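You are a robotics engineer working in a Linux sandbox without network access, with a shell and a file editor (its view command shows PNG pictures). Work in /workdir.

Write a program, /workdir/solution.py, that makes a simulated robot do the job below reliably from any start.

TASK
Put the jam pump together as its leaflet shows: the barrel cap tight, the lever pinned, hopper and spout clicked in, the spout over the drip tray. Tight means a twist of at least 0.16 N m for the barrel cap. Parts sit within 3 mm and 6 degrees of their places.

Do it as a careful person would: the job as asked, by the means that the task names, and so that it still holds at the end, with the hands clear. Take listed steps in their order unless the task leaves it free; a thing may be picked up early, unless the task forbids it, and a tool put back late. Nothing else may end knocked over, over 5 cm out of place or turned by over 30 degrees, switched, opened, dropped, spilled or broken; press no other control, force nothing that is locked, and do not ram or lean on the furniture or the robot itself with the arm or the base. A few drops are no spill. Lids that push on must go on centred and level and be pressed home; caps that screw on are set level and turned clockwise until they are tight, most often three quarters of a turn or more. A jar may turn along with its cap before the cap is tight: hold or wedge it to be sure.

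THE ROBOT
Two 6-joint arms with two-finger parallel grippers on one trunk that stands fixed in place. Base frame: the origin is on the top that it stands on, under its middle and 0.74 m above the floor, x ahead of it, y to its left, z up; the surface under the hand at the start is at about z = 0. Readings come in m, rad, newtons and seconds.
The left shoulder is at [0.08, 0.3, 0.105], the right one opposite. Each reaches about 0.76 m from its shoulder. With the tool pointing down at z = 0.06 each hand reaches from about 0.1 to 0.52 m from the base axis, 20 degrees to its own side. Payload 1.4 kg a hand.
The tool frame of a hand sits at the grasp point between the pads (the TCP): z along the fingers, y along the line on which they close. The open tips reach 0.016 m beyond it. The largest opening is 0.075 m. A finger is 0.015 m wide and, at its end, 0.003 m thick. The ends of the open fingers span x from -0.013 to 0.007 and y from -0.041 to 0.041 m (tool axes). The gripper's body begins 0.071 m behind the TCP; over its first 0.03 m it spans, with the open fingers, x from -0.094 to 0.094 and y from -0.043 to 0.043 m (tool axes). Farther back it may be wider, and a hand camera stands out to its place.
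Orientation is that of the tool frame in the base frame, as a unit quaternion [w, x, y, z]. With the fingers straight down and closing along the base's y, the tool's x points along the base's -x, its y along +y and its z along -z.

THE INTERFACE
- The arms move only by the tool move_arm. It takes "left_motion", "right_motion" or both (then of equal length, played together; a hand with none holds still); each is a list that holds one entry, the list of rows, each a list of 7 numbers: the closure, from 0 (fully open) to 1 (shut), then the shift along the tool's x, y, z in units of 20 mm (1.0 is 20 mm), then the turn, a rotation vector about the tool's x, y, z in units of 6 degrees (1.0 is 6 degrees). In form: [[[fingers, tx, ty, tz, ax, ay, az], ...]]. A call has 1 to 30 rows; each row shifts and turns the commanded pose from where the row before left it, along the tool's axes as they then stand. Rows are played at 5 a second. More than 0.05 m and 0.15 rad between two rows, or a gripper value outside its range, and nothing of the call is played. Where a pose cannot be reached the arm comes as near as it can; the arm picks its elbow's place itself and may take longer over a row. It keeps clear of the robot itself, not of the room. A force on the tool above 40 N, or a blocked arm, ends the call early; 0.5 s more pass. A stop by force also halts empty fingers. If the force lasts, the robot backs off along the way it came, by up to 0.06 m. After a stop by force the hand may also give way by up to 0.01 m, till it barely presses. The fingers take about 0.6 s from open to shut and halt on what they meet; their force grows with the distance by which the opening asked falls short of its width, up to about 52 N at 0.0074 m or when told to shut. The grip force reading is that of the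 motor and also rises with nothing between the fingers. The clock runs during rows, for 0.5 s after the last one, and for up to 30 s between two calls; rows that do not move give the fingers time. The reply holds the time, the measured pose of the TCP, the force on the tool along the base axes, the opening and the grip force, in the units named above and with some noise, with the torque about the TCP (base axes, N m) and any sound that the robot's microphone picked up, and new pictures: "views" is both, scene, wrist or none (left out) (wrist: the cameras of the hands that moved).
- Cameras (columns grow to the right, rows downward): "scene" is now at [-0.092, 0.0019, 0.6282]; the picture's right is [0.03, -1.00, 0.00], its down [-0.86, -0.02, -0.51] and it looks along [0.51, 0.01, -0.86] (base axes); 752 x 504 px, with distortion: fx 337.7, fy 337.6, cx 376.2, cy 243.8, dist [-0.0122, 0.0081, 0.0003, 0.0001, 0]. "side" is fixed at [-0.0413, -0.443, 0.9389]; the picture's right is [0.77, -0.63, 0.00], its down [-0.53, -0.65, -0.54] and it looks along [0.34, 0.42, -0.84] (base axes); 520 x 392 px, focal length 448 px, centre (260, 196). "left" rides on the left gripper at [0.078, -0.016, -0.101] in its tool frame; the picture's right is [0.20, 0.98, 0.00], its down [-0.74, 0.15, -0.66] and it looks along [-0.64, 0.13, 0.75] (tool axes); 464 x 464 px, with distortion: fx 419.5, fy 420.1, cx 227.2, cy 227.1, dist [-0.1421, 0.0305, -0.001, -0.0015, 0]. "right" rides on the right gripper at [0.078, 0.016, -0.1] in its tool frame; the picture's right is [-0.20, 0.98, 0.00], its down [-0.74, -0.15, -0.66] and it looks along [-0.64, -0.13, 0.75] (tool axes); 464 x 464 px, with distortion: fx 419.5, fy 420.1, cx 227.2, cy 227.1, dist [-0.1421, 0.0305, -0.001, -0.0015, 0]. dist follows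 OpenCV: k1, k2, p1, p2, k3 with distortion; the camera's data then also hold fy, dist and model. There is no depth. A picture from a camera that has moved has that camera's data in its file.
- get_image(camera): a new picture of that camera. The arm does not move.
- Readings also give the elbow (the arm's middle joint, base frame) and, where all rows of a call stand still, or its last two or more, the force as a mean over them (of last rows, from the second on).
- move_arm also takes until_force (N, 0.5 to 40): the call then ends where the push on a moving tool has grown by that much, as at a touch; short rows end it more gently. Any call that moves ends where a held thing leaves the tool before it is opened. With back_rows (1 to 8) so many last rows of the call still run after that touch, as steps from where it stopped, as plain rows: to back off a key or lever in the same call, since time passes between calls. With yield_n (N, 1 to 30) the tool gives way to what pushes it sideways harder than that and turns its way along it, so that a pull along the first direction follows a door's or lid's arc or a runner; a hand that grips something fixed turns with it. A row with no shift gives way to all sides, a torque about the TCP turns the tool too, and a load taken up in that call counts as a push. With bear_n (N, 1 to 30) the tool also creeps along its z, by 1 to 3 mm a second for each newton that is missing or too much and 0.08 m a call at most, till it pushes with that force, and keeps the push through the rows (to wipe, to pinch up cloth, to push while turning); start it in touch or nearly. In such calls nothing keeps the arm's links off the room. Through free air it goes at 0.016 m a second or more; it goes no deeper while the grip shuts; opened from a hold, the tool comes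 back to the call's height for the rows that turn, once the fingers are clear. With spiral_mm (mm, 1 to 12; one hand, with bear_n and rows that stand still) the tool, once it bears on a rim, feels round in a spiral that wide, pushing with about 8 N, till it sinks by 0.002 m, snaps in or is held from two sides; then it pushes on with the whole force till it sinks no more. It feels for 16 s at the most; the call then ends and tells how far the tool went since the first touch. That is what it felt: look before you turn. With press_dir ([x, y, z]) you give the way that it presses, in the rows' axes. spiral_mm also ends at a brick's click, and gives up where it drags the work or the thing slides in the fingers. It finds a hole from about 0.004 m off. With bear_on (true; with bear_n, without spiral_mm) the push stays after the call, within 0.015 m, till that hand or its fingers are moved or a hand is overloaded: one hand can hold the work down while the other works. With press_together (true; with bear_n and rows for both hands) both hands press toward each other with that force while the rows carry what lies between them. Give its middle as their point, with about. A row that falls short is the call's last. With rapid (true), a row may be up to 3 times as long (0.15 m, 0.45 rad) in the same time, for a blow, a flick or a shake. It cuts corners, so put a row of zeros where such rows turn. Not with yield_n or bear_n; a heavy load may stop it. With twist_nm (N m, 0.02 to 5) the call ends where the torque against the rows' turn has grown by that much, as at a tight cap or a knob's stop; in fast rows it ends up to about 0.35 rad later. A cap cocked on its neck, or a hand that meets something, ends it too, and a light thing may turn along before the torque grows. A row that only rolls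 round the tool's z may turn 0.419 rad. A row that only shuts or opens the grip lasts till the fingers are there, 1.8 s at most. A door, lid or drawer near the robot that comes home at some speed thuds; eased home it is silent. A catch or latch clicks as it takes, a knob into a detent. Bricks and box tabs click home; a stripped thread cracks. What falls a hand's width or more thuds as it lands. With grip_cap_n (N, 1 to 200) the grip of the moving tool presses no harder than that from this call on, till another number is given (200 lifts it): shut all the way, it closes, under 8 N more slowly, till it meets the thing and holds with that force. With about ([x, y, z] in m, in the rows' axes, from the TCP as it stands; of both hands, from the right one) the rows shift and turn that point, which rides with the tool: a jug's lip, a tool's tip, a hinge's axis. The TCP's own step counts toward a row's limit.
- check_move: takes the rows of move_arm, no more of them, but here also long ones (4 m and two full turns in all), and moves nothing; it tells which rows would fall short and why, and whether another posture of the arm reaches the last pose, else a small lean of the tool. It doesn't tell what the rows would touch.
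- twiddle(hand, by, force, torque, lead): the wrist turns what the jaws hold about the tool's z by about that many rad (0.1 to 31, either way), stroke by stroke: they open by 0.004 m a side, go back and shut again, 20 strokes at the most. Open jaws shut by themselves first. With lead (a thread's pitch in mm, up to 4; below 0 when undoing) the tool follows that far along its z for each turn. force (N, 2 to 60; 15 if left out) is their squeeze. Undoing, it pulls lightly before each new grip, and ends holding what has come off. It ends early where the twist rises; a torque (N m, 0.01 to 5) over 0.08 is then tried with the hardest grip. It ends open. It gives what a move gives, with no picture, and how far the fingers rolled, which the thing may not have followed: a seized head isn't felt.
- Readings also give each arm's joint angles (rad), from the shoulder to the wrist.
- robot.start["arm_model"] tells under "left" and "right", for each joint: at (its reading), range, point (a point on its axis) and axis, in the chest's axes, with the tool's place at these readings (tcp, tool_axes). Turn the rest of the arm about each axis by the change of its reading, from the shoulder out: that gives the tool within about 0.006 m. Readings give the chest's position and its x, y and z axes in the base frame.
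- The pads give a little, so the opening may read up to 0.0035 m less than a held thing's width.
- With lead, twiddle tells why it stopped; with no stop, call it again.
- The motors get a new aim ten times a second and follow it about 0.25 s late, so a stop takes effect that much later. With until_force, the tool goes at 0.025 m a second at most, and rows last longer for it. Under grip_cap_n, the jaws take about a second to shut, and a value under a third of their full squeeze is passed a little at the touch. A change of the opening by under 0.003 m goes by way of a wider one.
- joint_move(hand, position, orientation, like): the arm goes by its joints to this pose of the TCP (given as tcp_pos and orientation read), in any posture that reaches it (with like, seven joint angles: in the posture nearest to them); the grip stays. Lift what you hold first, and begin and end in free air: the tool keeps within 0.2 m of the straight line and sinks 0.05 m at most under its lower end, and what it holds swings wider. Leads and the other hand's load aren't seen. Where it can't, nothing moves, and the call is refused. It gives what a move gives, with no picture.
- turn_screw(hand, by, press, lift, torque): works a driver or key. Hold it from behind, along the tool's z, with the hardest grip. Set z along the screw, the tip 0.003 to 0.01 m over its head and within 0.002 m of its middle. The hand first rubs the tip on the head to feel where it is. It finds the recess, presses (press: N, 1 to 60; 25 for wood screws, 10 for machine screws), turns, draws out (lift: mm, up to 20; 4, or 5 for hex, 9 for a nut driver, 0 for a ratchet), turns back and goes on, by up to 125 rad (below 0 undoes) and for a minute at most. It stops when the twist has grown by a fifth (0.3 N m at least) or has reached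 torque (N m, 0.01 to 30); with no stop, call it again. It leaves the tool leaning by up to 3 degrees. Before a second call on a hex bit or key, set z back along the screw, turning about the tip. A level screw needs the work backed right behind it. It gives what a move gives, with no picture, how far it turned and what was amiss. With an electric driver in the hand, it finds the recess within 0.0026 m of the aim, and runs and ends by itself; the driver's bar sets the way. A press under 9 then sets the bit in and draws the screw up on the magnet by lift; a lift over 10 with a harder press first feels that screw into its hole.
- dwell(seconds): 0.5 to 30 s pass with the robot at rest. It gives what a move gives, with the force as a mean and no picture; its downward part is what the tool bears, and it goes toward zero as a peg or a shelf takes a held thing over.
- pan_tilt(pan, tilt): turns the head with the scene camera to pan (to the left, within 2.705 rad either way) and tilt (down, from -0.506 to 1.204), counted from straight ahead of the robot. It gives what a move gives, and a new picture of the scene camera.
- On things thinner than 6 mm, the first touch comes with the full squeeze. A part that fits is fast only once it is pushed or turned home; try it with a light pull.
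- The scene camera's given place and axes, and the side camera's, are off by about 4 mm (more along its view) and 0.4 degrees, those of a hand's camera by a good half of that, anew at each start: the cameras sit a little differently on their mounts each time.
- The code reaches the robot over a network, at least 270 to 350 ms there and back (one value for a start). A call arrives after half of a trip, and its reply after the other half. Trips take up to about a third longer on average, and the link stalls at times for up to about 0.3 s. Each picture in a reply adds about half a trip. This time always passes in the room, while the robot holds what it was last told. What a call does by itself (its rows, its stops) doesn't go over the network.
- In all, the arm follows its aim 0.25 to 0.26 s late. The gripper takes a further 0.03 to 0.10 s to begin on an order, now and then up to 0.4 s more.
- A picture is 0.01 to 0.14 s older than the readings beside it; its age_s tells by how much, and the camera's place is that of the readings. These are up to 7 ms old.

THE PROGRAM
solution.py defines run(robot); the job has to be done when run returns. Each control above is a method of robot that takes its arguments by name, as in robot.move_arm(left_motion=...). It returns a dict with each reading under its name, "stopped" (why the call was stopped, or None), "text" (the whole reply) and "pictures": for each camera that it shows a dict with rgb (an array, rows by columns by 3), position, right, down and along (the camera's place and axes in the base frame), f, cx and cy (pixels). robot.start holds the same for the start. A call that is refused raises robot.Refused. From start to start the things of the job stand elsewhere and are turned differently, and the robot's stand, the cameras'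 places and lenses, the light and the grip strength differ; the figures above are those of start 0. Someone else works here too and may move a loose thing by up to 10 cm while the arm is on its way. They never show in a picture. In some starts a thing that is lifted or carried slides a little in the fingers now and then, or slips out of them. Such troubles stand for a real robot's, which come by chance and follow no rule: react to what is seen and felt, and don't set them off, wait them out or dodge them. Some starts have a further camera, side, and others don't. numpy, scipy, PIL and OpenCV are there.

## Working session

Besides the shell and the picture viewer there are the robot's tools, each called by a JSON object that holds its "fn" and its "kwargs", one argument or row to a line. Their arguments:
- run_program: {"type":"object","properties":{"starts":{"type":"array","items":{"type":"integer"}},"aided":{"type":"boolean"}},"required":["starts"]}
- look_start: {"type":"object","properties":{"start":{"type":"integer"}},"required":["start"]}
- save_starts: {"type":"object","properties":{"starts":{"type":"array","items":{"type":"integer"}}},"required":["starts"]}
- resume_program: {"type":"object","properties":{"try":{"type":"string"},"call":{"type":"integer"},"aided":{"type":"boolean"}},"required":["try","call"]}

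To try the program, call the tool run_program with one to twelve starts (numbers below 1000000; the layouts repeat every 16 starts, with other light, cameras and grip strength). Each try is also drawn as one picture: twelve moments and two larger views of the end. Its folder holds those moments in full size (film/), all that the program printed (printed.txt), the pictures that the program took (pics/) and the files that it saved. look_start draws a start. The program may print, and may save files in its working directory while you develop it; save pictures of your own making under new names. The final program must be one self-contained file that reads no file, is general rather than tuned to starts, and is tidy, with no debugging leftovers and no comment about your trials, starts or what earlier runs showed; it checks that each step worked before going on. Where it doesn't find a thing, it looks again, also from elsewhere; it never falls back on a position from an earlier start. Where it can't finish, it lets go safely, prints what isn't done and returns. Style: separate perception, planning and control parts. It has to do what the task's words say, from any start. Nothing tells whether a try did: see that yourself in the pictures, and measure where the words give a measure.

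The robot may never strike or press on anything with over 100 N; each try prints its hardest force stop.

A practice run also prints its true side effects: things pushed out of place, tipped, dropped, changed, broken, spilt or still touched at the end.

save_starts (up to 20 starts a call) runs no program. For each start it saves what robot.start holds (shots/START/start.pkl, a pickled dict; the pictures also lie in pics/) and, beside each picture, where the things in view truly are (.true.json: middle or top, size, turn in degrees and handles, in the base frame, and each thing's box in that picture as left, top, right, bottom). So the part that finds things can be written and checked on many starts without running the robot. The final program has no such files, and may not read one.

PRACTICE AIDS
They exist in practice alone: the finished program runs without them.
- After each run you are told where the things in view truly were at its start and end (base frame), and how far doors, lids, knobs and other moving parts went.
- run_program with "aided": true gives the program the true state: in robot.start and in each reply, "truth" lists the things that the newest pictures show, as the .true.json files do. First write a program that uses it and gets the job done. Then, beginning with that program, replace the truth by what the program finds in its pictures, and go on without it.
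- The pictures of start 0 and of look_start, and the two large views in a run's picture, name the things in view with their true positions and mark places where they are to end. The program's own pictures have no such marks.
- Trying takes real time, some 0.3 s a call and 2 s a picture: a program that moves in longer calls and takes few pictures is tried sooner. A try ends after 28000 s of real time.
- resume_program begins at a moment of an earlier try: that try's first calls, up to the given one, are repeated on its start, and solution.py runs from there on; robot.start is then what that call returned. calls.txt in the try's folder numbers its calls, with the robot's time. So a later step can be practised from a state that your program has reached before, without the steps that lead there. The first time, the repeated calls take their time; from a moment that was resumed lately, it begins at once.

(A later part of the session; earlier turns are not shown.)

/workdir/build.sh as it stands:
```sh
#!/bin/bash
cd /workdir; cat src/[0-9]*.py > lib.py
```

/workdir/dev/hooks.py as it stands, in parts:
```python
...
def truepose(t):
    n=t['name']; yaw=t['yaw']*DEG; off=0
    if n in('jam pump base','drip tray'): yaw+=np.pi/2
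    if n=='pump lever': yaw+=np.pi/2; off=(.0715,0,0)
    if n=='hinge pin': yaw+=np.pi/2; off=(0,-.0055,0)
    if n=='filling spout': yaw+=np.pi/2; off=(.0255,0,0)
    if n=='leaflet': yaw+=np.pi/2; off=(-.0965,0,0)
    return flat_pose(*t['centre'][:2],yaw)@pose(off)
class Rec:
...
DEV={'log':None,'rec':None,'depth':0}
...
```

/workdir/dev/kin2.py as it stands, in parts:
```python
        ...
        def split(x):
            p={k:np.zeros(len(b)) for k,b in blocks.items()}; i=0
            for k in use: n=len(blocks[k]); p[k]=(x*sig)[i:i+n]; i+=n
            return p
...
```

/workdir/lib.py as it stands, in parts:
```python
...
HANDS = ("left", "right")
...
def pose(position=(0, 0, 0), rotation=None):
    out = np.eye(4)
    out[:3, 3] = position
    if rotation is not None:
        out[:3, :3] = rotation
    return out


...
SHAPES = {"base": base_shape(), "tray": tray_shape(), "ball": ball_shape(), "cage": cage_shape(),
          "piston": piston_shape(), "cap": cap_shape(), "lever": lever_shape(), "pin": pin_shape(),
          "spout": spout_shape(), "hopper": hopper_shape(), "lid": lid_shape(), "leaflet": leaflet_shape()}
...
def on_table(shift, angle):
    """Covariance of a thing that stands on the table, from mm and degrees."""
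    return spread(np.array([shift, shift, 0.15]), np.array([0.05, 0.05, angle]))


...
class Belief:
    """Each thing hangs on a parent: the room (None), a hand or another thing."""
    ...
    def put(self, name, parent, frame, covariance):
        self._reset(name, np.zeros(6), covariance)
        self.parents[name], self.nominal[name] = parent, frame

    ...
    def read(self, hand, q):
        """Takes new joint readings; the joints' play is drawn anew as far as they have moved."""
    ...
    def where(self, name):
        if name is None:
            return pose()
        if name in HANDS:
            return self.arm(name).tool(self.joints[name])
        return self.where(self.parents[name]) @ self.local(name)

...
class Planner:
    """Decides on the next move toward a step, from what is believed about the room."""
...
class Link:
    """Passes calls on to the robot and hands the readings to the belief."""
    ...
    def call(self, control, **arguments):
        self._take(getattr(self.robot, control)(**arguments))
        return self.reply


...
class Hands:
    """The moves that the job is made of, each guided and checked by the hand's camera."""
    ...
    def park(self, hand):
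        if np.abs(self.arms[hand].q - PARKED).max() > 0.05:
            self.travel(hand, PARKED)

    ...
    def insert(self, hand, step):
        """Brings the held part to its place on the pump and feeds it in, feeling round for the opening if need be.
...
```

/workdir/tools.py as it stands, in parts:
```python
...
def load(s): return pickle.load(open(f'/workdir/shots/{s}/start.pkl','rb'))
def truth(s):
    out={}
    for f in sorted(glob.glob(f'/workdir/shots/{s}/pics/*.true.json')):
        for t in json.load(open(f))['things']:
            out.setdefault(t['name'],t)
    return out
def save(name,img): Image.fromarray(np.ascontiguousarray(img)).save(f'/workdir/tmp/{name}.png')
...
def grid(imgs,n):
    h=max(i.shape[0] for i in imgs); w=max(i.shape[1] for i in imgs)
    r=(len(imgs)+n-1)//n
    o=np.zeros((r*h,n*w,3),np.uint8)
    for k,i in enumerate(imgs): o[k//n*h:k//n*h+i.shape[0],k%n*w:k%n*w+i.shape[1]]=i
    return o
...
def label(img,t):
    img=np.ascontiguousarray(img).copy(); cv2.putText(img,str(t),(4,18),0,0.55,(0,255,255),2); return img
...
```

```bash
cd /workdir; for s in 1 10 12; do echo == $s; sed -n '/STEP cap/,/STEP lever/p' runs/014_start$s/log.txt | grep -v "fit r\|fit l\|route\|settle" | cut -c1-150 | awk '/sweep [0-9] rows/ && !/Tz 0\.[1-9]/ {next} {print}' | tail -32; done
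```

```text
== 1
 235     sweep 21 rows 140 deg F [-0.4, 0.8, 0.3] Tz -0.03 z 122.9
 237     shut w 49.7 F 16.5
 245     sweep 21 rows 140 deg F [-0.9, -0.9, 0.2] Tz -0.1 z 121.8
 248     shut w 49.0 F 11.3
 257     sweep 21 rows 140 deg F [-2.4, -2.0, -1.0] Tz -0.06 z 120.8
 260     shut w 49.7 F 9.1
 268     sweep 21 rows 140 deg F [-0.6, -0.8, 0.0] Tz -0.02 z 119.5
 271     shut w 49.7 F 11.3
 280     sweep 21 rows 140 deg F [1.4, 1.5, 1.4] Tz -0.05 z 118.7
 283     shut w 48.6 F 14.2
 293     sweep 21 rows 140 deg F [-1.2, -0.3, 0.0] Tz 0.0 z 117.8
 296     shut w 49.7 F 12.0
 297     sweep 8 rows 27 deg F [1.1, -0.4, 2.4] Tz 0.17 z 116.9
 298     sweep 8 rows 32 deg F [2.4, 1.2, 1.8] Tz 0.1 z 113.8
 299     sweep 8 rows 31 deg F [0.7, -1.1, 0.8] Tz 0.23 z 111.0
 304     sweep 16 rows 105 deg F [-1.6, -1.8, -1.1] Tz -0.01 z 117.0
 310     shut w 48.6 F 33.7
 311     bear F2.0 at [  5.9 -54.   97.8] off [ 0.6 -1.9  0.8] rot [-0.2 -0.  -0.3] Fread [-0.8 -2.5  1.1] w 48.6 Tz 0.25
 312     bear F2.0 at [  5.6 -53.8  98. ] off [ 0.3 -1.7  1. ] rot [-0.2 -0.1 -0.5] Fread [ 0.8 -0.4  2. ] w 48.6 Tz 0.28
 313     bear F2.0 at [  5.6 -53.9  97.7] off [ 0.3 -1.8  0.7] rot [-0.5 -0.  -0.6] Fread [ 0.2 -0.7  5.1] w 48.6 Tz 0.32
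 314     bear F2.0 at [  6.2 -54.5  98. ] off [ 0.9 -2.4  1.1] rot [-0.4 -0.1 -0.9] Fread [1.3 1.  2.7] w 48.6 Tz 0.31
 315     bear F2.0 at [  5.7 -53.9  98. ] off [ 0.4 -1.8  1. ] rot [-0.3 -0.3 -0.3] Fread [3.3 1.3 4. ] w 48.6 Tz 0.55
 316     bear F2.0 at [  6.2 -54.5  97.7] off [ 0.9 -2.4  0.7] rot [-0.3 -0.2 -0.1] Fread [0.9 0.  3.3] w 48.6 Tz 0.57
 319 ^^^^^^
  File "solution.py", line 1642, in glide
    aims, direction = self._leads(self._joints([blend(self.tool, tool, share) for share in shares]))
                                  ~~~~~~~~~~~~^^^^^^^^^^^^^^^^^^^^^^^^^^^^^^^^^^^^^^^^^^^^^^^^^^^^^
  File "solution.py", line 1635, in _joints
    raise Trouble(f"the {self.hand} arm does not reach")
<run_path>.Trouble: the right arm does not reach

 319 STEP lever
== 10
 203     bear F0.0 at [  5.4 -51.5 104.8] off [0.1 0.6 3.4] rot [-0.  -0.1  0.1] Fread [0.5 1.2 0.5] w 49.6 Tz 0.04
 204     bear F2.5 at [  6.  -51.8 104.6] off [0.7 0.3 2.8] rot [ 0.4 -0.4 -0.1] Fread [-0.7 -1.   3.7] w 49.6 Tz -0.05
 205     bear F4.0 at [  5.8 -51.5 104.7] off [0.5 0.6 3.1] rot [ 0.3 -0.6  0. ] Fread [1.1 0.1 6.5] w 49.6 Tz 0.08
 207    inserted cap short -0.4 [0.105, 0.123]
 213     sweep 21 rows 140 deg F [0.4, 1.1, 0.2] Tz -0.01 z 122.8
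 214     shut w 49.6 F 12.2
 222     sweep 21 rows 140 deg F [-2.0, -0.8, -0.4] Tz -0.01 z 121.1
 225     shut w 49.8 F 12.6
 233     sweep 21 rows 140 deg F [-1.0, -0.5, -0.1] Tz -0.02 z 121.6
 236     shut w 48.7 F 16.3
 245     sweep 21 rows 140 deg F [1.3, 0.7, 0.2] Tz -0.03 z 120.8
 248     shut w 49.8 F 11.7
 256     sweep 21 rows 140 deg F [-1.4, -0.9, -1.4] Tz 0.0 z 120.6
 259     shut w 49.6 F 12.3
 262     sweep 8 rows 32 deg F [-2.0, -1.0, 2.0] Tz 0.1 z 117.4
 267     sweep 21 rows 140 deg F [-0.7, -0.2, -0.2] Tz -0.01 z 120.2
 273     shut w 49.3 F 15.9
 282     sweep 21 rows 140 deg F [-2.0, 0.1, -0.5] Tz 0.0 z 118.8
 288     shut w 49.8 F 12.5
 298     sweep 21 rows 140 deg F [-2.5, -0.8, -1.1] Tz -0.04 z 118.2
 303     shut w 49.1 F 11.8
 304     sweep 8 rows 26 deg F [2.7, 0.1, 3.4] Tz 0.3 z 116.0
 314     shut w 49.6 F 34.2
 315     bear F2.0 at [  5.2 -53.   97. ] off [-0.1 -0.9 -0.4] rot [-0.3  0.3 -0.3] Fread [-4.4 -1.8  0.5] w 49.6 Tz 0.12
 316     bear F2.0 at [  5.2 -52.7  97. ] off [-0.1 -0.6 -0.4] rot [-0.3  0.2 -0.5] Fread [-1.1 -1.6  0.6] w 49.6 Tz 0.31
 317     bear F2.0 at [  5.5 -53.   97. ] off [ 0.2 -0.9 -0.4] rot [-0.1  0.2 -0.6] Fread [-1.4 -0.6  1.7] w 49.6 Tz 0.31
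 318     bear F2.0 at [  5.2 -52.8  97.2] off [-0.1 -0.7 -0.2] rot [-0.1  0.2 -0.6] Fread [ 0.7 -0.1  3.2] w 49.6 Tz 0.28
 319     bear F2.0 at [  5.4 -52.9  97.1] off [ 0.1 -0.8 -0.3] rot [-0.1  0.2 -0.3] Fread [-1.1 -0.9  2.1] w 49.6 Tz 0.30
 320     bear F2.0 at [  5.4 -53.1  97.1] off [ 0.1 -1.  -0.4] rot [-0.1  0.2 -0.2] Fread [-1.  -0.3  1.9] w 49.6 Tz 0.33
 325    now [ 0.1  0.  -6.3] [ -0.3   0.5 105.6] {'name': 'barrel cap', 'centre': [0.364, -0.044, 0.108], 'size': [0.05, 0.05, 0.018], 'yaw': 19.0, 't
 325 CHECKPOINT cap
 325 STEP lever
== 12
 208     bear F0.0 at [  6.3 -52.1 104.5] off [1.  0.  2.7] rot [ 0.2 -0.3 -0.2] Fread [ 0.7 -0.   1. ] w 49.6 Tz -0.02
 209     bear F2.5 at [  5.9 -51.  105.1] off [0.6 1.1 3.6] rot [ 0.2 -0.5  0. ] Fread [0.5 1.  4.5] w 49.6 Tz -0.03
 210     bear F4.0 at [  6.2 -51.1 105.4] off [0.9 1.  3.2] rot [ 0.2 -0.5  0. ] Fread [0.1 0.1 5.7] w 49.6 Tz 0.05
 213    inserted cap short -0.2 [0.105, 0.123]
 219     sweep 21 rows 140 deg F [-2.3, -1.2, -1.1] Tz -0.03 z 122.6
 223     shut w 49.6 F 10.9
 231     sweep 21 rows 140 deg F [0.0, 1.0, -1.4] Tz 0.0 z 120.8
 233     shut w 49.6 F 15.5
 241     sweep 21 rows 140 deg F [-4.0, -2.9, -2.6] Tz 0.03 z 120.4
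 244     shut w 49.8 F 11.5
 253     sweep 21 rows 140 deg F [0.6, 0.2, 1.1] Tz -0.07 z 119.5
 255     shut w 49.8 F 11.8
 263     sweep 21 rows 140 deg F [-3.3, -0.7, -0.1] Tz -0.04 z 118.2
 266     shut w 49.1 F 11.2
 275     sweep 21 rows 140 deg F [-2.2, -1.5, -1.4] Tz 0.0 z 118.4
 280     shut w 49.8 F 12.0
 288     sweep 21 rows 140 deg F [-3.0, -1.8, -1.5] Tz -0.06 z 116.5
 290     shut w 49.1 F 15.5
 298     sweep 21 rows 140 deg F [-2.0, -1.5, -1.5] Tz -0.09 z 116.2
 300     shut w 49.6 F 15.0
 301     sweep 8 rows 27 deg F [1.3, 0.4, 4.0] Tz 0.25 z 115.9
 306     shut w 49.6 F 33.9
 307     bear F2.0 at [  5.8 -53.7  96.1] off [ 0.5 -1.6 -1.7] rot [-0.2  0.5 -0.6] Fread [-2.9 -1.   0.5] w 49.6 Tz 0.14
 308     bear F2.0 at [  5.9 -53.8  96.5] off [ 0.6 -1.7 -1.3] rot [-0.4  0.4 -0.3] Fread [1.  1.5 4.2] w 49.6 Tz 0.24
 309     bear F2.0 at [  5.6 -53.6  96.3] off [ 0.3 -1.5 -1.4] rot [-0.4  0.5 -0.4] Fread [ 0.6 -0.   2.1] w 49.6 Tz 0.25
 310     bear F2.0 at [  5.7 -53.8  96.4] off [ 0.4 -1.7 -1.4] rot [-0.4  0.4 -0.3] Fread [-0.6 -0.1  2.9] w 49.6 Tz 0.28
 311     bear F2.0 at [  5.6 -53.6  96.4] off [ 0.3 -1.5 -1.4] rot [-0.4  0.4 -0. ] Fread [-0.5  0.1  2.4] w 49.6 Tz 0.31
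 312     bear F2.0 at [  5.6 -53.6  96.2] off [ 0.3 -1.5 -1.6] rot [-0.3  0.4 -0.1] Fread [-1.1 -0.3  1.3] w 49.6 Tz 0.16
 313     bear F2.0 at [  5.7 -53.7  96.3] off [ 0.4 -1.6 -1.5] rot [-0.2  0.4 -0.1] Fread [0.7 1.6 1.8] w 49.6 Tz 0.32
 317    now [ 0.   0.  -6.6] [ -0.4   0.3 102.8] {'name': 'barrel cap', 'centre': [0.39, -0.011, 0.108], 'size': [0.05, 0.05, 0.018], 'yaw': 70.0, 'ti
 317 CHECKPOINT cap
 317 STEP lever
```

```bash
cd /workdir; echo == 0; sed -n '/STEP spout/,/STEP hopper/p' runs/014_start0/log.txt | grep -v "route" | cut -c1-170 | head -30; echo == 10;  sed -n '/STEP hopper/,/STEP lid/p' runs/014_start10/log.txt | grep -v "route" | cut -c1-170 | head -24; echo == 12;  sed -n '/STEP spout/,/STEP hopper/p' runs/014_start12/log.txt | grep -v "route" | cut -c1-170 | head -8; grep -n "spout" runs/014_start12/log.txt | cut -c1-150 | head
```

```text
== 0
 391 STEP spout
 391   MOVE spout 0.42 right ('61/45/9', array([-5.1, -1.4, 35.3])) False
 396      fit r spout OK  sup 0.74 n 117 sur 2.3 d [ 1.1  0.6 -1.9] [-0.1  0.2  4.5] vs truth [ 1.5  3.1 -1.2]
 396      fit r lid OK  sup 0.86 n 332 sur 2.2 d [-0.6  0.3  1.8] [ 0.1  0.3 -0. ] vs truth [ 0.4  1.  -0.8]
 397     settle 1 calls [-0.6 -1.5 -0.6] 0.41 deg sag [-1.  3. -6.  0. -3.  0.] play [2. 3. 1. 1. 2. 1.]
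 398      fit r spout BAD sup 0.55 n 199 sur 2.7 d [ 2.1 -1.1 -0.5] [ 0.1 -0.  -0.5] vs truth [ 0.4  1.9 -1.3]
 398      fit r lid OK  sup 0.85 n 258 sur 2.0 d [ 0.6  2.2 -0.3] [-0.   0.1 -0.2] vs truth [ 0.5  0.9 -0.8]
 400     settle 2 calls [ 0.2  0.6 -0. ] 0.27 deg sag [-2.  3. -5. -0. -3.  0.] play [2. 3. 1. 1. 2. 1.]
 401     shut w 20.7 F 52.1
 403      fit r spout BAD sup 0.45 n 155 sur 1.6 d [2.2 0.1 0.5] [ 0.1 -0.9 -0.5] vs truth [ 1.   2.1 -0.6]
 403 CHECKPOINT held_spout
 404    TEXT stopped in row 9 (right hand): the held thing left the tool; the commanded pose is now the measured one
 404  * (end - start) for share in eased(int(size.sum()) + 2)])
    ~~~~~~~~~^^^^^^^^^^^^^^^^^^^^^^^^^^^^^^^^^^^^^^^^^^^^^^^^^^^^^^^^^^^^^^^^^^^^^^^^^
  File "solution.py", line 1611, in move
    raise Trouble(f"the {self.hand} arm was stopped: {stop}")
<run_path>.Trouble: the right arm was stopped: stopped in row 9 (right hand): the held thing left the tool; the commanded pose is now the measured one

 409 STEP hopper
== 10
 488 STEP hopper
 488   MOVE hopper 1.59 left ('-28/35', array([  5. ,  45. , 103.1])) False
 491      fit l hopper OK  sup 0.65 n 241 sur 0.5 d [-0.2  1.3  0. ] [-0. -0.  0.] vs truth [ 3.2  0.8 -0. ]
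 493     settle 2 calls [ 0.9 -0.4 -1.1] 0.39 deg sag [-5. -2.  3.  0. -4. -5.] play [2. 2. 2. 2. 1. 1.]
 494      fit l hopper OK  sup 0.64 n 293 sur 0.6 d [-0.4  0.1  0.1] [ 0. -0.  0.] vs truth [ 3.2  1.  -0. ]
 496     settle 2 calls [-0.6 -0.6 -0.4] 0.24 deg sag [-5. -1.  1. -1. -4. -5.] play [1. 2. 2. 2. 1. 1.]
 497     shut w 4.2 F 59.3
 499    TEXT stopped in row 1 (left hand): the held thing left the tool; the commanded pose is now the measured one
 499      fit l hopper BAD sup 0.28 n 306 sur 0.5 d [-0.  -0.1 -0.4] [ 0.2 -0.2 -0. ] vs truth [ -70.  -101.6   55.9]
 499 CHECKPOINT held_hopper
 502      fit l hopper BAD sup 0.20 n 315 sur 1.5 d [-1.9 -0.6 -1.1] [ 0.  -0.1 -0.1] vs truth [ -75.3 -212.7  140.6]
 502      fit l base OK  sup 0.83 n 194 sur 1.2 d [-1.3 -0.5 -0.3] [ 0.1  0.  -0.1] vs truth [-1.9 -0.   0. ]
 502      fit l lever OK  sup 0.79 n 158 sur 1.3 d [ 0.2 -0.1  0.6] [ 0.1 -0.  -0. ] vs truth [ 2.2  0.  -0.3]
 502      fit l pin OK  sup 0.76 n 76 sur 2.9 d [-0.3 -1.9  1.5] [ 2.8 -0.3 -0.5] vs truth [ 0.8 -0.3 -0.5]
 502      fit l leaflet BAD sup 0.53 n 46 sur 2.5 d [ 0.7 -0.3  0.6] [-0.1 -0.   0.5] vs truth [ 1.4 -1.9 -0.4]
 506     settle 4 calls [ 0.8 -0.   1.1] 0.10 deg sag [-0. -1. -1. -1. -1. -1.] play [2. 3. 2. 2. 1. 2.]
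 507      fit l hopper BAD sup 0.33 n 283 sur 3.8 d [ 4.4  3.3 -4.6] [ 3.  -2.5 -0.3] vs truth [ -75.6 -218.2  109.3]
 507      fit l base OK  sup 0.77 n 234 sur 1.3 d [ 0.4 -0.5 -0.4] [ 0.1 -0.1 -0.1] vs truth [-1.9 -0.   0. ]
 507      fit l piston BAD sup 0.91 n 28 sur 0.8 d [-0.4  0.1  0.1] [ 0.   0.1 -0. ] vs truth [ 1.4 -0.1 -0.7]
 507      fit l lever OK  sup 0.83 n 174 sur 1.4 d [-0.6  0.7  0.6] [0.2 0.1 0. ] vs truth [ 2.2  0.1 -0.2]
 507      fit l pin OK  sup 0.77 n 63 sur 1.0 d [-0.1 -0.2  0.2] [-0.2 -0.4 -0. ] vs truth [ 0.7 -0.5 -0.5]
 507      fit l leaflet BAD sup 0.39 n 27 sur 2.5 d [ 1.1 -0.1  0. ] [-0.1 -0.   0.5] vs truth [ 1.4 -1.9 -0.4]
 512     settle 5 calls [ 0.7 -0.2  0.1] 0.15 deg sag [ 0. -0. -0.  2.  0.  0.] play [1. 2. 1. 0. 0. 2.]
 513      fit l hopper BAD sup 0.33 n 284 sur 3.6 d [ 4.1  3.3 -4.4] [ 3.1 -2.4 -0.3] vs truth [ -75.8 -218.6  108.3]
== 12
 404 STEP spout
 404   MOVE spout 0.76 left ('3/-15', array([-1.6,  0.4, 36.3])) (array([373.3,  54.3]), -88)
 408      fit l spout BAD sup 0.09 n 173 sur 0.5 d [-0.9  0.6  0.1] [0. 0. 1.] vs truth [ 81.4 -13.3  11.9]
 408 Traceback (most recent call last):
  File "solution.py", line 2075, in run
    m=P.next_move(st); H.take(m)
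                       ~~~~~~^^^
  File "solution.py", line 1810, in take
91:  73      fit l spout OK  sup 0.74 n 42 sur 0.6 d [-0.3 -1.4  0.2] [-0.  -0.   1.8] vs truth [ 0.4  1.  -1. ]
157: 136      fit r spout OK  sup 0.70 n 207 sur 1.1 d [-0.1 -0.2 -1.1] [ 0.1 -0.1 -0.8] vs truth [ 0.8  0.7 -1. ]
160: 138      fit r spout OK  sup 0.68 n 201 sur 0.9 d [-0.6 -0.7 -0.3] [0.  0.  0.4] vs truth [ 1.  1. -1.]
423: 404 STEP spout
424: 404   MOVE spout 0.76 left ('3/-15', array([-1.6,  0.4, 36.3])) (array([373.3,  54.3]), -88)
427: 408      fit l spout BAD sup 0.09 n 173 sur 0.5 d [-0.9  0.6  0.1] [0. 0. 1.] vs truth [ 81.4 -13.3  11.9]
434:<run_path>.Trouble: the spout is not where it was
```

```bash
cd /workdir; cat > dev/t_truth.py <<'E'
"usage: t_truth.py run name : prints whenever the truth of a thing changes"
import sys; sys.path.insert(0,'/workdir')
from dev.rec import *
for run in sys.argv[1].split(','):
  last={}
  for n,k,a,r in read(run):
    for t in r.get('truth') or []:
        if any(w in t['name'] for w in sys.argv[2].split(',')):
            key=(tuple(t['centre']),t['yaw'],t.get('tilt'))
            p=last.get(t['name'])
            if p is None or np.abs(np.array(key[0])-p[0][0]).max()>.004: print(run,n,'(prev seen %s)'%(p and p[1]),t['name'],key)
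            last[t['name']]=(key if p is None or np.abs(np.array(key[0])-p[0][0]).max()>.004 else p[0],n)
E
python dev/t_truth.py 014_start12,014_start0 spout;  python dev/t_truth.py 014_start10 cage,hopper
```

```text
014_start12 0 (prev seen None) filling spout ((0.283, 0.375, 0.021), 107.0, 0)
014_start12 407 (prev seen 406) filling spout ((0.202, 0.387, 0.008), -22.0, 90)
014_start0 0 (prev seen None) filling spout ((0.123, 0.206, 0.021), -39.0, 0)
014_start0 402 (prev seen 401) filling spout ((0.122, 0.205, 0.062), -39.0, 9)
014_start0 404 (prev seen 403) filling spout ((0.203, 0.11, 0.008), -147.0, 90)
014_start10 0 (prev seen None) valve cage ((0.177, 0.315, 0.015), -62.0, 0)
014_start10 0 (prev seen None) hopper lid ((0.331, 0.322, 0.017), -96.0, 0)
014_start10 0 (prev seen None) jam hopper ((0.403, 0.18, 0.052), -88.0, 0)
014_start10 99 (prev seen 98) valve cage ((0.178, 0.316, 0.059), -62.0, 0)
014_start10 101 (prev seen 100) valve cage ((0.224, 0.282, 0.072), -71.0, 4)
014_start10 102 (prev seen 101) valve cage ((0.152, -0.002, 0.059), -105.0, 1)
014_start10 104 (prev seen 103) valve cage ((0.152, -0.003, 0.019), -105.0, 1)
014_start10 112 (prev seen 111) valve cage ((0.148, -0.004, 0.015), -105.0, 0)
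014_start10 117 (prev seen 116) valve cage ((0.197, -0.032, 0.015), -105.0, 0)
014_start10 118 (prev seen 117) valve cage ((0.21, -0.039, 0.015), -105.0, 0)
014_start10 498 (prev seen 497) jam hopper ((0.382, 0.249, 0.043), -9.0, 69)
014_start10 499 (prev seen 498) jam hopper ((0.471, 0.286, 0.042), 42.0, 71)
014_start10 534 (prev seen 533) hopper lid ((0.329, 0.324, 0.058), -96.0, 1)
014_start10 536 (prev seen 535) hopper lid ((0.362, 0.251, 0.137), -118.0, 5)
014_start10 537 (prev seen 536) hopper lid ((0.445, 0.159, 0.216), -127.0, 5)
014_start10 538 (prev seen 537) hopper lid ((0.405, 0.062, 0.232), -147.0, 0)
014_start10 540 (prev seen 539) hopper lid ((0.403, 0.061, 0.201), -147.0, 0)
014_start10 554 (prev seen 553) hopper lid ((0.407, 0.062, 0.195), -147.0, 0)
014_start10 556 (prev seen 555) hopper lid ((0.407, 0.062, 0.188), -147.0, 0)
014_start10 558 (prev seen 557) hopper lid ((0.407, 0.062, 0.182), -147.0, 0)
014_start10 559 (prev seen 558) hopper lid ((0.407, 0.062, 0.178), -147.0, 0)
014_start10 562 (prev seen 561) hopper lid ((0.407, 0.062, 0.111), -147.0, 0)
```

```bash
cd /workdir; cat > dev/t_calls.py <<'E'
"usage: t_calls.py run lo hi hand name"
import sys; sys.path.insert(0,'/workdir')
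from dev.rec import *
run,lo,hi,h,name=sys.argv[1:6]
for n,k,a,r in read(run):
    if int(lo)<=n<=int(hi):
        t=[t for t in r.get('truth') or [] if name in t['name']]
        rows=a.get(h+'_motion',[[]])[0]
        print(n,k,len(rows),'t',r.get('t'),r.get(h+'_tcp_pos'),'w',r.get(h+'_width'),r.get(h+'_grasp_force'),r.get(h+'_contact_force'),t and (t[0]['centre'],t[0]['yaw'],t[0]['tilt']),[l for l in r['text'].split('\n') if l.startswith(('heard','stopped'))])
E
python dev/t_calls.py 014_start10 495 500 left "jam hopper"; python dev/t_calls.py 014_start0 400 406 right spout;  python dev/t_calls.py 014_start12 403 408 left spout; python dev/t_calls.py 014_start10 113 119 right cage; for s in 0 1 12; do python dev/t_truth.py 014_start$s "jam hopper" | head -5; done; cat runs/014_start10/printed.txt | head; ls runs/014_start10 | head -50 | tr '\n' ' '
```

```text
495 move_arm 4 t 920.4 [0.3793, 0.1418, 0.105] w 0.0176 0.0 [-0.3, -0.4, -0.3] ([0.403, 0.18, 0.052], -88.0, 0) []
496 move_arm 2 t 921.7 [0.3803, 0.1391, 0.1061] w 0.0176 0.1 [-0.4, 0.4, 0.1] ([0.403, 0.18, 0.052], -88.0, 0) []
497 move_arm 4 t 923.9 [0.3805, 0.139, 0.1064] w 0.0042 59.3 [-1.1, 1.0, 0.0] ([0.403, 0.18, 0.052], -88.0, 0) []
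498 move_arm 7 t 926.1 [0.3814, 0.1393, 0.1519] w 0.0 25.8 [0.8, 0.3, -1.1] ([0.382, 0.249, 0.043], -9.0, 69) []
499 move_arm 1 t 927.1 [0.3815, 0.1396, 0.1518] w 0.0 25.7 [0.2, -0.2, 0.1] ([0.471, 0.286, 0.042], 42.0, 71) ['stopped in row 1 (left hand): the held thing left the tool; the commanded pose is now the measured one']
500 move_arm 5 t 930.2 [0.3755, 0.0825, 0.2299] w 0.0 25.4 [-0.7, 1.8, -1.1] ([0.471, 0.286, 0.042], 43.0, 71) []
400 move_arm 2 t 779.1 [0.1476, 0.2135, 0.0319] w 0.0356 0.0 [-0.1, 0.5, 0.4] ([0.123, 0.206, 0.021], -39.0, 0) []
401 move_arm 4 t 781.0 [0.1476, 0.2138, 0.032] w 0.0207 52.1 [0.3, 0.2, -0.2] ([0.121, 0.206, 0.022], -38.0, 9) []
402 move_arm 7 t 783.3 [0.1483, 0.2122, 0.0725] w 0.0207 51.8 [0.1, 0.4, -0.5] ([0.122, 0.205, 0.062], -39.0, 9) []
403 move_arm 1 t 784.4 [0.1483, 0.2122, 0.0725] w 0.0207 52.0 [0.1, 1.4, -1.0] ([0.122, 0.205, 0.062], -39.0, 9) []
404 move_arm 13 t 787.8 [0.2949, 0.1107, 0.12] w 0.0 40.1 [-0.5, -1.7, -0.4] ([0.203, 0.11, 0.008], -147.0, 90) ['stopped in row 9 (right hand): the held thing left the tool; the commanded pose is now the measured one']
405 move_arm 1 t 788.9 [0.2954, 0.1123, 0.1231] w 0.0 40.3 [-0.2, -2.0, -2.5] ([0.203, 0.11, 0.008], -147.0, 90) []
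406 move_arm 1 t 790.0 [0.2962, 0.1145, 0.1268] w 0.0 39.8 [0.1, -0.6, -0.6] ([0.203, 0.11, 0.008], -147.0, 90) []
403 move_arm 0 t 773.6 [0.305, 0.299, 0.4431] w 0.0209 0.0 [-0.2, 0.7, 0.4] ([0.283, 0.375, 0.021], 107.0, 0) []
404 move_arm 0 t 774.6 [0.305, 0.299, 0.4431] w 0.0209 0.1 [-0.8, 0.2, -0.8] ([0.283, 0.375, 0.021], 107.0, 0) []
405 move_arm 2 t 776.9 [0.305, 0.2989, 0.4431] w 0.0458 0.1 [0.1, -0.8, -0.6] ([0.283, 0.375, 0.021], 107.0, 0) []
406 move_arm 0 t 782.4 [0.305, 0.299, 0.4431] w 0.0458 0.1 [-0.1, 0.6, -0.4] ([0.283, 0.375, 0.021], 107.0, 0) []
407 move_arm 21 t 787.5 [0.2602, 0.3652, 0.0818] w 0.0458 0.1 [0.2, 0.5, 0.6] ([0.202, 0.387, 0.008], -22.0, 90) []
408 move_arm 1 t 788.6 [0.2602, 0.3651, 0.0818] w 0.0458 0.1 [0.2, 0.7, 0.3] ([0.202, 0.387, 0.008], -22.0, 90) []
113 move_arm 0 t 265.9 [0.3062, -0.298, 0.4421] w 0.075 0.0 [0.2, 1.1, -0.5] ([0.148, -0.004, 0.015], -105.0, 0) []
114 move_arm 0 t 266.9 [0.3062, -0.298, 0.4421] w 0.075 0.1 [0.4, 0.8, -0.2] ([0.148, -0.004, 0.015], -105.0, 0) []
115 move_arm 2 t 269.0 [0.306, -0.2987, 0.4418] w 0.0359 0.0 [0.1, -0.3, 0.3] ([0.148, -0.004, 0.015], -105.0, 0) []
116 move_arm 0 t 274.6 [0.3061, -0.2987, 0.4418] w 0.0359 0.1 [-0.6, -0.1, 0.9] ([0.148, -0.004, 0.015], -105.0, 0) []
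117 move_arm 23 t 280.1 [0.1441, -0.0063, 0.0824] w 0.0359 0.1 [0.0, 0.6, 1.0] ([0.197, -0.032, 0.015], -105.0, 0) []
118 move_arm 1 t 281.1 [0.1441, -0.0063, 0.0824] w 0.0359 0.0 [0.4, 0.4, -0.4] ([0.21, -0.039, 0.015], -105.0, 0) []
119 move_arm 2 t 283.1 [0.1435, -0.0064, 0.0811] w 0.034 0.0 [0.2, -0.2, 0.6] ([0.21, -0.039, 0.015], -105.0, 0) []
014_start0 0 (prev seen None) jam hopper ((0.348, 0.186, 0.052), -81.0, 0)
014_start0 419 (prev seen 418) jam hopper ((0.347, 0.187, 0.092), -82.0, 3)
014_start0 421 (prev seen 420) jam hopper ((0.445, 0.106, 0.182), -90.0, 8)
014_start0 422 (prev seen 421) jam hopper ((0.418, 0.064, 0.175), -101.0, 1)
014_start0 424 (prev seen 423) jam hopper ((0.42, 0.062, 0.147), -101.0, 1)
014_start1 0 (prev seen None) jam hopper ((0.381, 0.231, 0.052), -96.0, 0)
014_start1 427 (prev seen 426) jam hopper ((0.377, 0.233, 0.094), -96.0, 1)
014_start1 429 (prev seen 428) jam hopper ((0.417, 0.142, 0.17), -103.0, 7)
014_start1 430 (prev seen 429) jam hopper ((0.367, 0.131, 0.188), -110.0, 1)
014_start1 431 (prev seen 430) jam hopper ((0.364, 0.115, 0.176), -113.0, 1)
014_start12 0 (prev seen None) jam hopper ((0.362, 0.215, 0.052), -100.0, 0)
014_start12 421 (prev seen 420) jam hopper ((0.357, 0.218, 0.095), -99.0, 2)
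014_start12 423 (prev seen 422) jam hopper ((0.387, 0.145, 0.158), -108.0, 1)
014_start12 424 (prev seen 423) jam hopper ((0.43, 0.12, 0.194), -100.0, 2)
014_start12 425 (prev seen 424) jam hopper ((0.433, 0.097, 0.176), -102.0, 1)
calls.txt ck_ball.pkl ck_cal.pkl ck_cap.pkl ck_held_ball.pkl ck_held_cap.pkl ck_held_hopper.pkl ck_held_lever.pkl ck_held_lid.pkl ck_held_pin.pkl ck_held_piston.pkl ck_held_spout.pkl ck_held_tray.pkl ck_lever.pkl ck_lid.pkl ck_pin.pkl ck_piston.pkl ck_tray.pkl film film.png fits.pkl log.txt pics printed.txt rec.pkl solution.py 
```

```bash
cd /workdir
python - <<'E'
from tools import *
ims=[label(load(s)['pictures']['scene']['rgb'],s) for s in (0,7,11,13)]
save('a',grid(ims,2))
E
```

```text
(no output)
```

View /workdir/tmp/a.png

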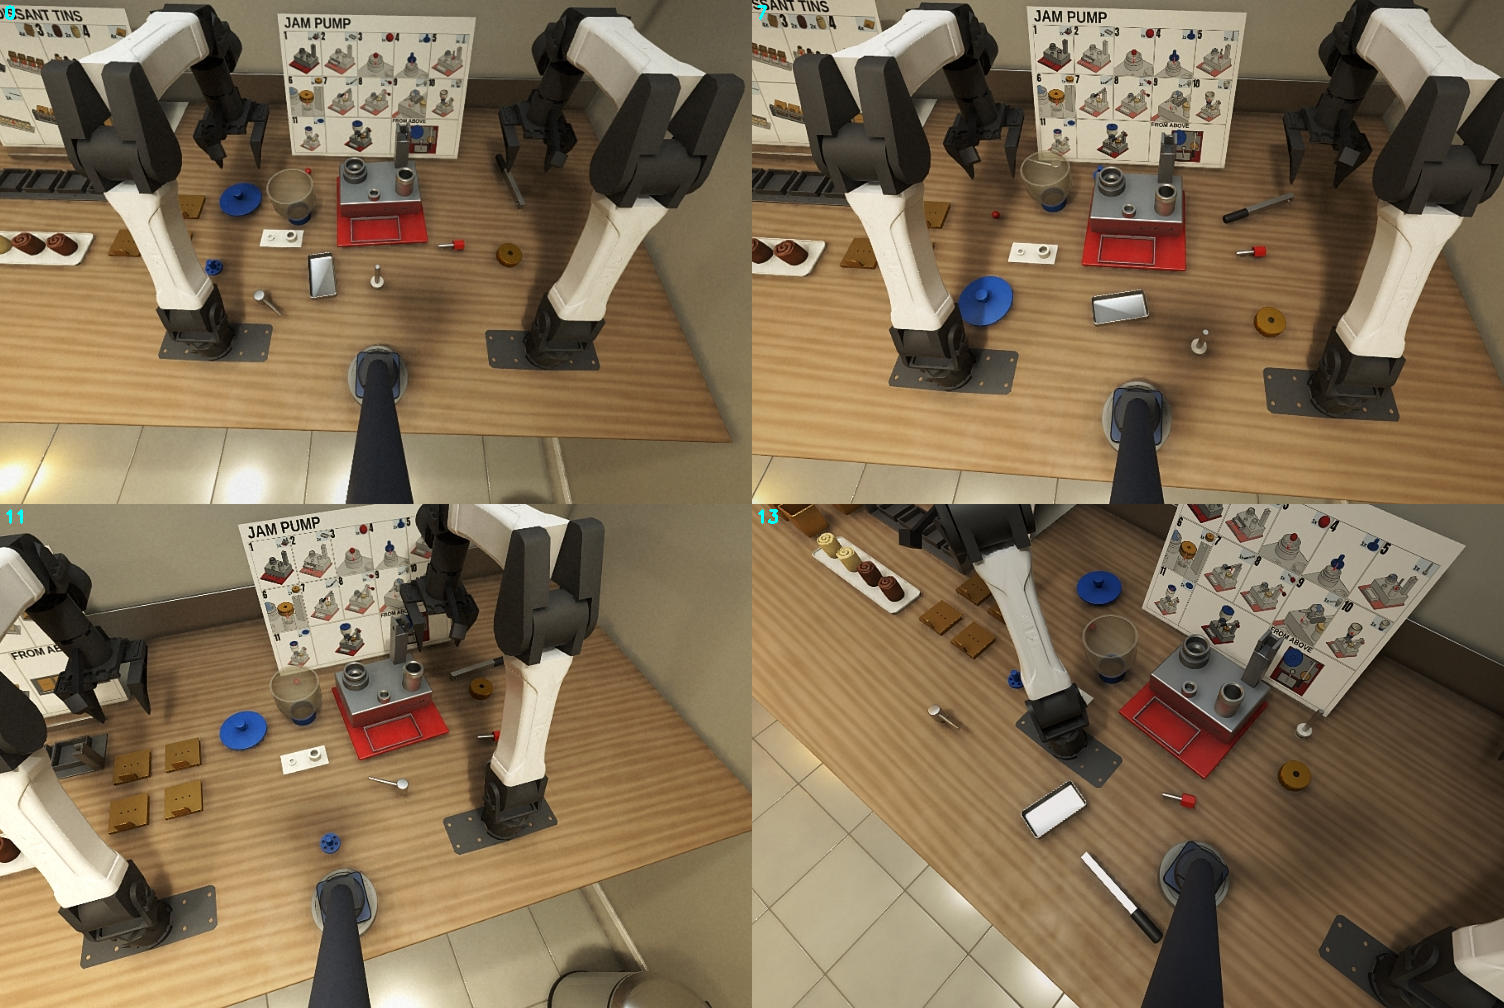

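```bash
cd /workdir; cat > dev/main_data.py <<'E'
def run(robot):
    rec=DEV['rec']=Rec(robot,0); b=Belief(); L=Link(rec,b); P=Planner(b); H=Hands(L,P); DEV['r']=robot.start
    for n,t in rec.truth.items():
        if n in SHAPES: b.put(n,None,truepose(t),on_table(4,1.5))
    if 'leaflet' not in b.parents: b.put('leaflet',None,pose(b.where('base')[:3,3]+[.14,.03,0]),on_table(20,2))
    for h in HANDS: H.park(h)
    p=b.where('base')[:3,3]
    L.call('pan_tilt',pan=float(math.atan2(p[1],p[0]+.1)*.7),tilt=0.95)
    L.call('pan_tilt',pan=0.5,tilt=1.1)
    L.call('pan_tilt',pan=-0.5,tilt=1.1)
E
./build.sh; cat lib.py dev/hooks.py dev/main_data.py > solution.py; python dev/t_truth.py 014_start12 ball | tail -3; python - <<'E'
from tools import *
for s in (0,11):
  for n,t in truth(s).items():
    if 'jam' not in n: print(s,n,t['centre'],t['size'])
E
```

```text
014_start12 87 (prev seen 86) valve ball ((0.436, 0.095, 0.108), -57.0, 16)
014_start12 95 (prev seen 94) valve ball ((0.437, 0.094, 0.096), -57.0, 16)
014_start12 96 (prev seen 95) valve ball ((0.436, 0.095, 0.068), -56.0, 17)
0 drip tray [0.195, 0.117, 0.009] [0.096, 0.052, 0.017]
0 valve ball [0.475, 0.181, 0.008] [0.016, 0.016, 0.016]
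0 valve cage [0.21, 0.344, 0.015] [0.035, 0.035, 0.03]
0 pump piston [0.183, 0.005, 0.04] [0.026, 0.026, 0.08]
0 pump lever [0.462, -0.309, 0.009] [0.018, 0.163, 0.018]
0 hinge pin [0.274, -0.15, 0.01] [0.019, 0.022, 0.055]
0 hopper lid [0.386, 0.327, 0.017] [0.096, 0.096, 0.033]
0 barrel cap [0.253, -0.271, 0.009] [0.05, 0.05, 0.018]
0 filling spout [0.123, 0.206, 0.021] [0.022, 0.073, 0.041]
0 sliding lid [0.364, 0.446, 0.014] [0.066, 0.063, 0.027]
0 leaflet [0.629, 0.02, 0.133] [0.42, 0.193, 0.265]
11 drip tray [0.155, -0.37, 0.009] [0.096, 0.052, 0.017]
11 valve ball [0.486, -0.005, 0.008] [0.016, 0.016, 0.016]
11 valve cage [0.107, 0.002, 0.015] [0.035, 0.035, 0.03]
11 pump piston [0.226, -0.451, 0.04] [0.026, 0.026, 0.08]
11 pump lever [0.409, -0.424, 0.009] [0.018, 0.163, 0.018]
11 hinge pin [0.228, -0.359, 0.01] [0.019, 0.022, 0.055]
11 hopper lid [0.387, 0.123, 0.017] [0.096, 0.096, 0.033]
11 barrel cap [0.349, -0.393, 0.009] [0.05, 0.05, 0.018]
11 filling spout [0.177, -0.124, 0.021] [0.022, 0.073, 0.041]
11 sliding lid [0.364, 0.342, 0.014] [0.066, 0.063, 0.027]
11 leaflet [0.612, -0.182, 0.133] [0.42, 0.193, 0.265]
```

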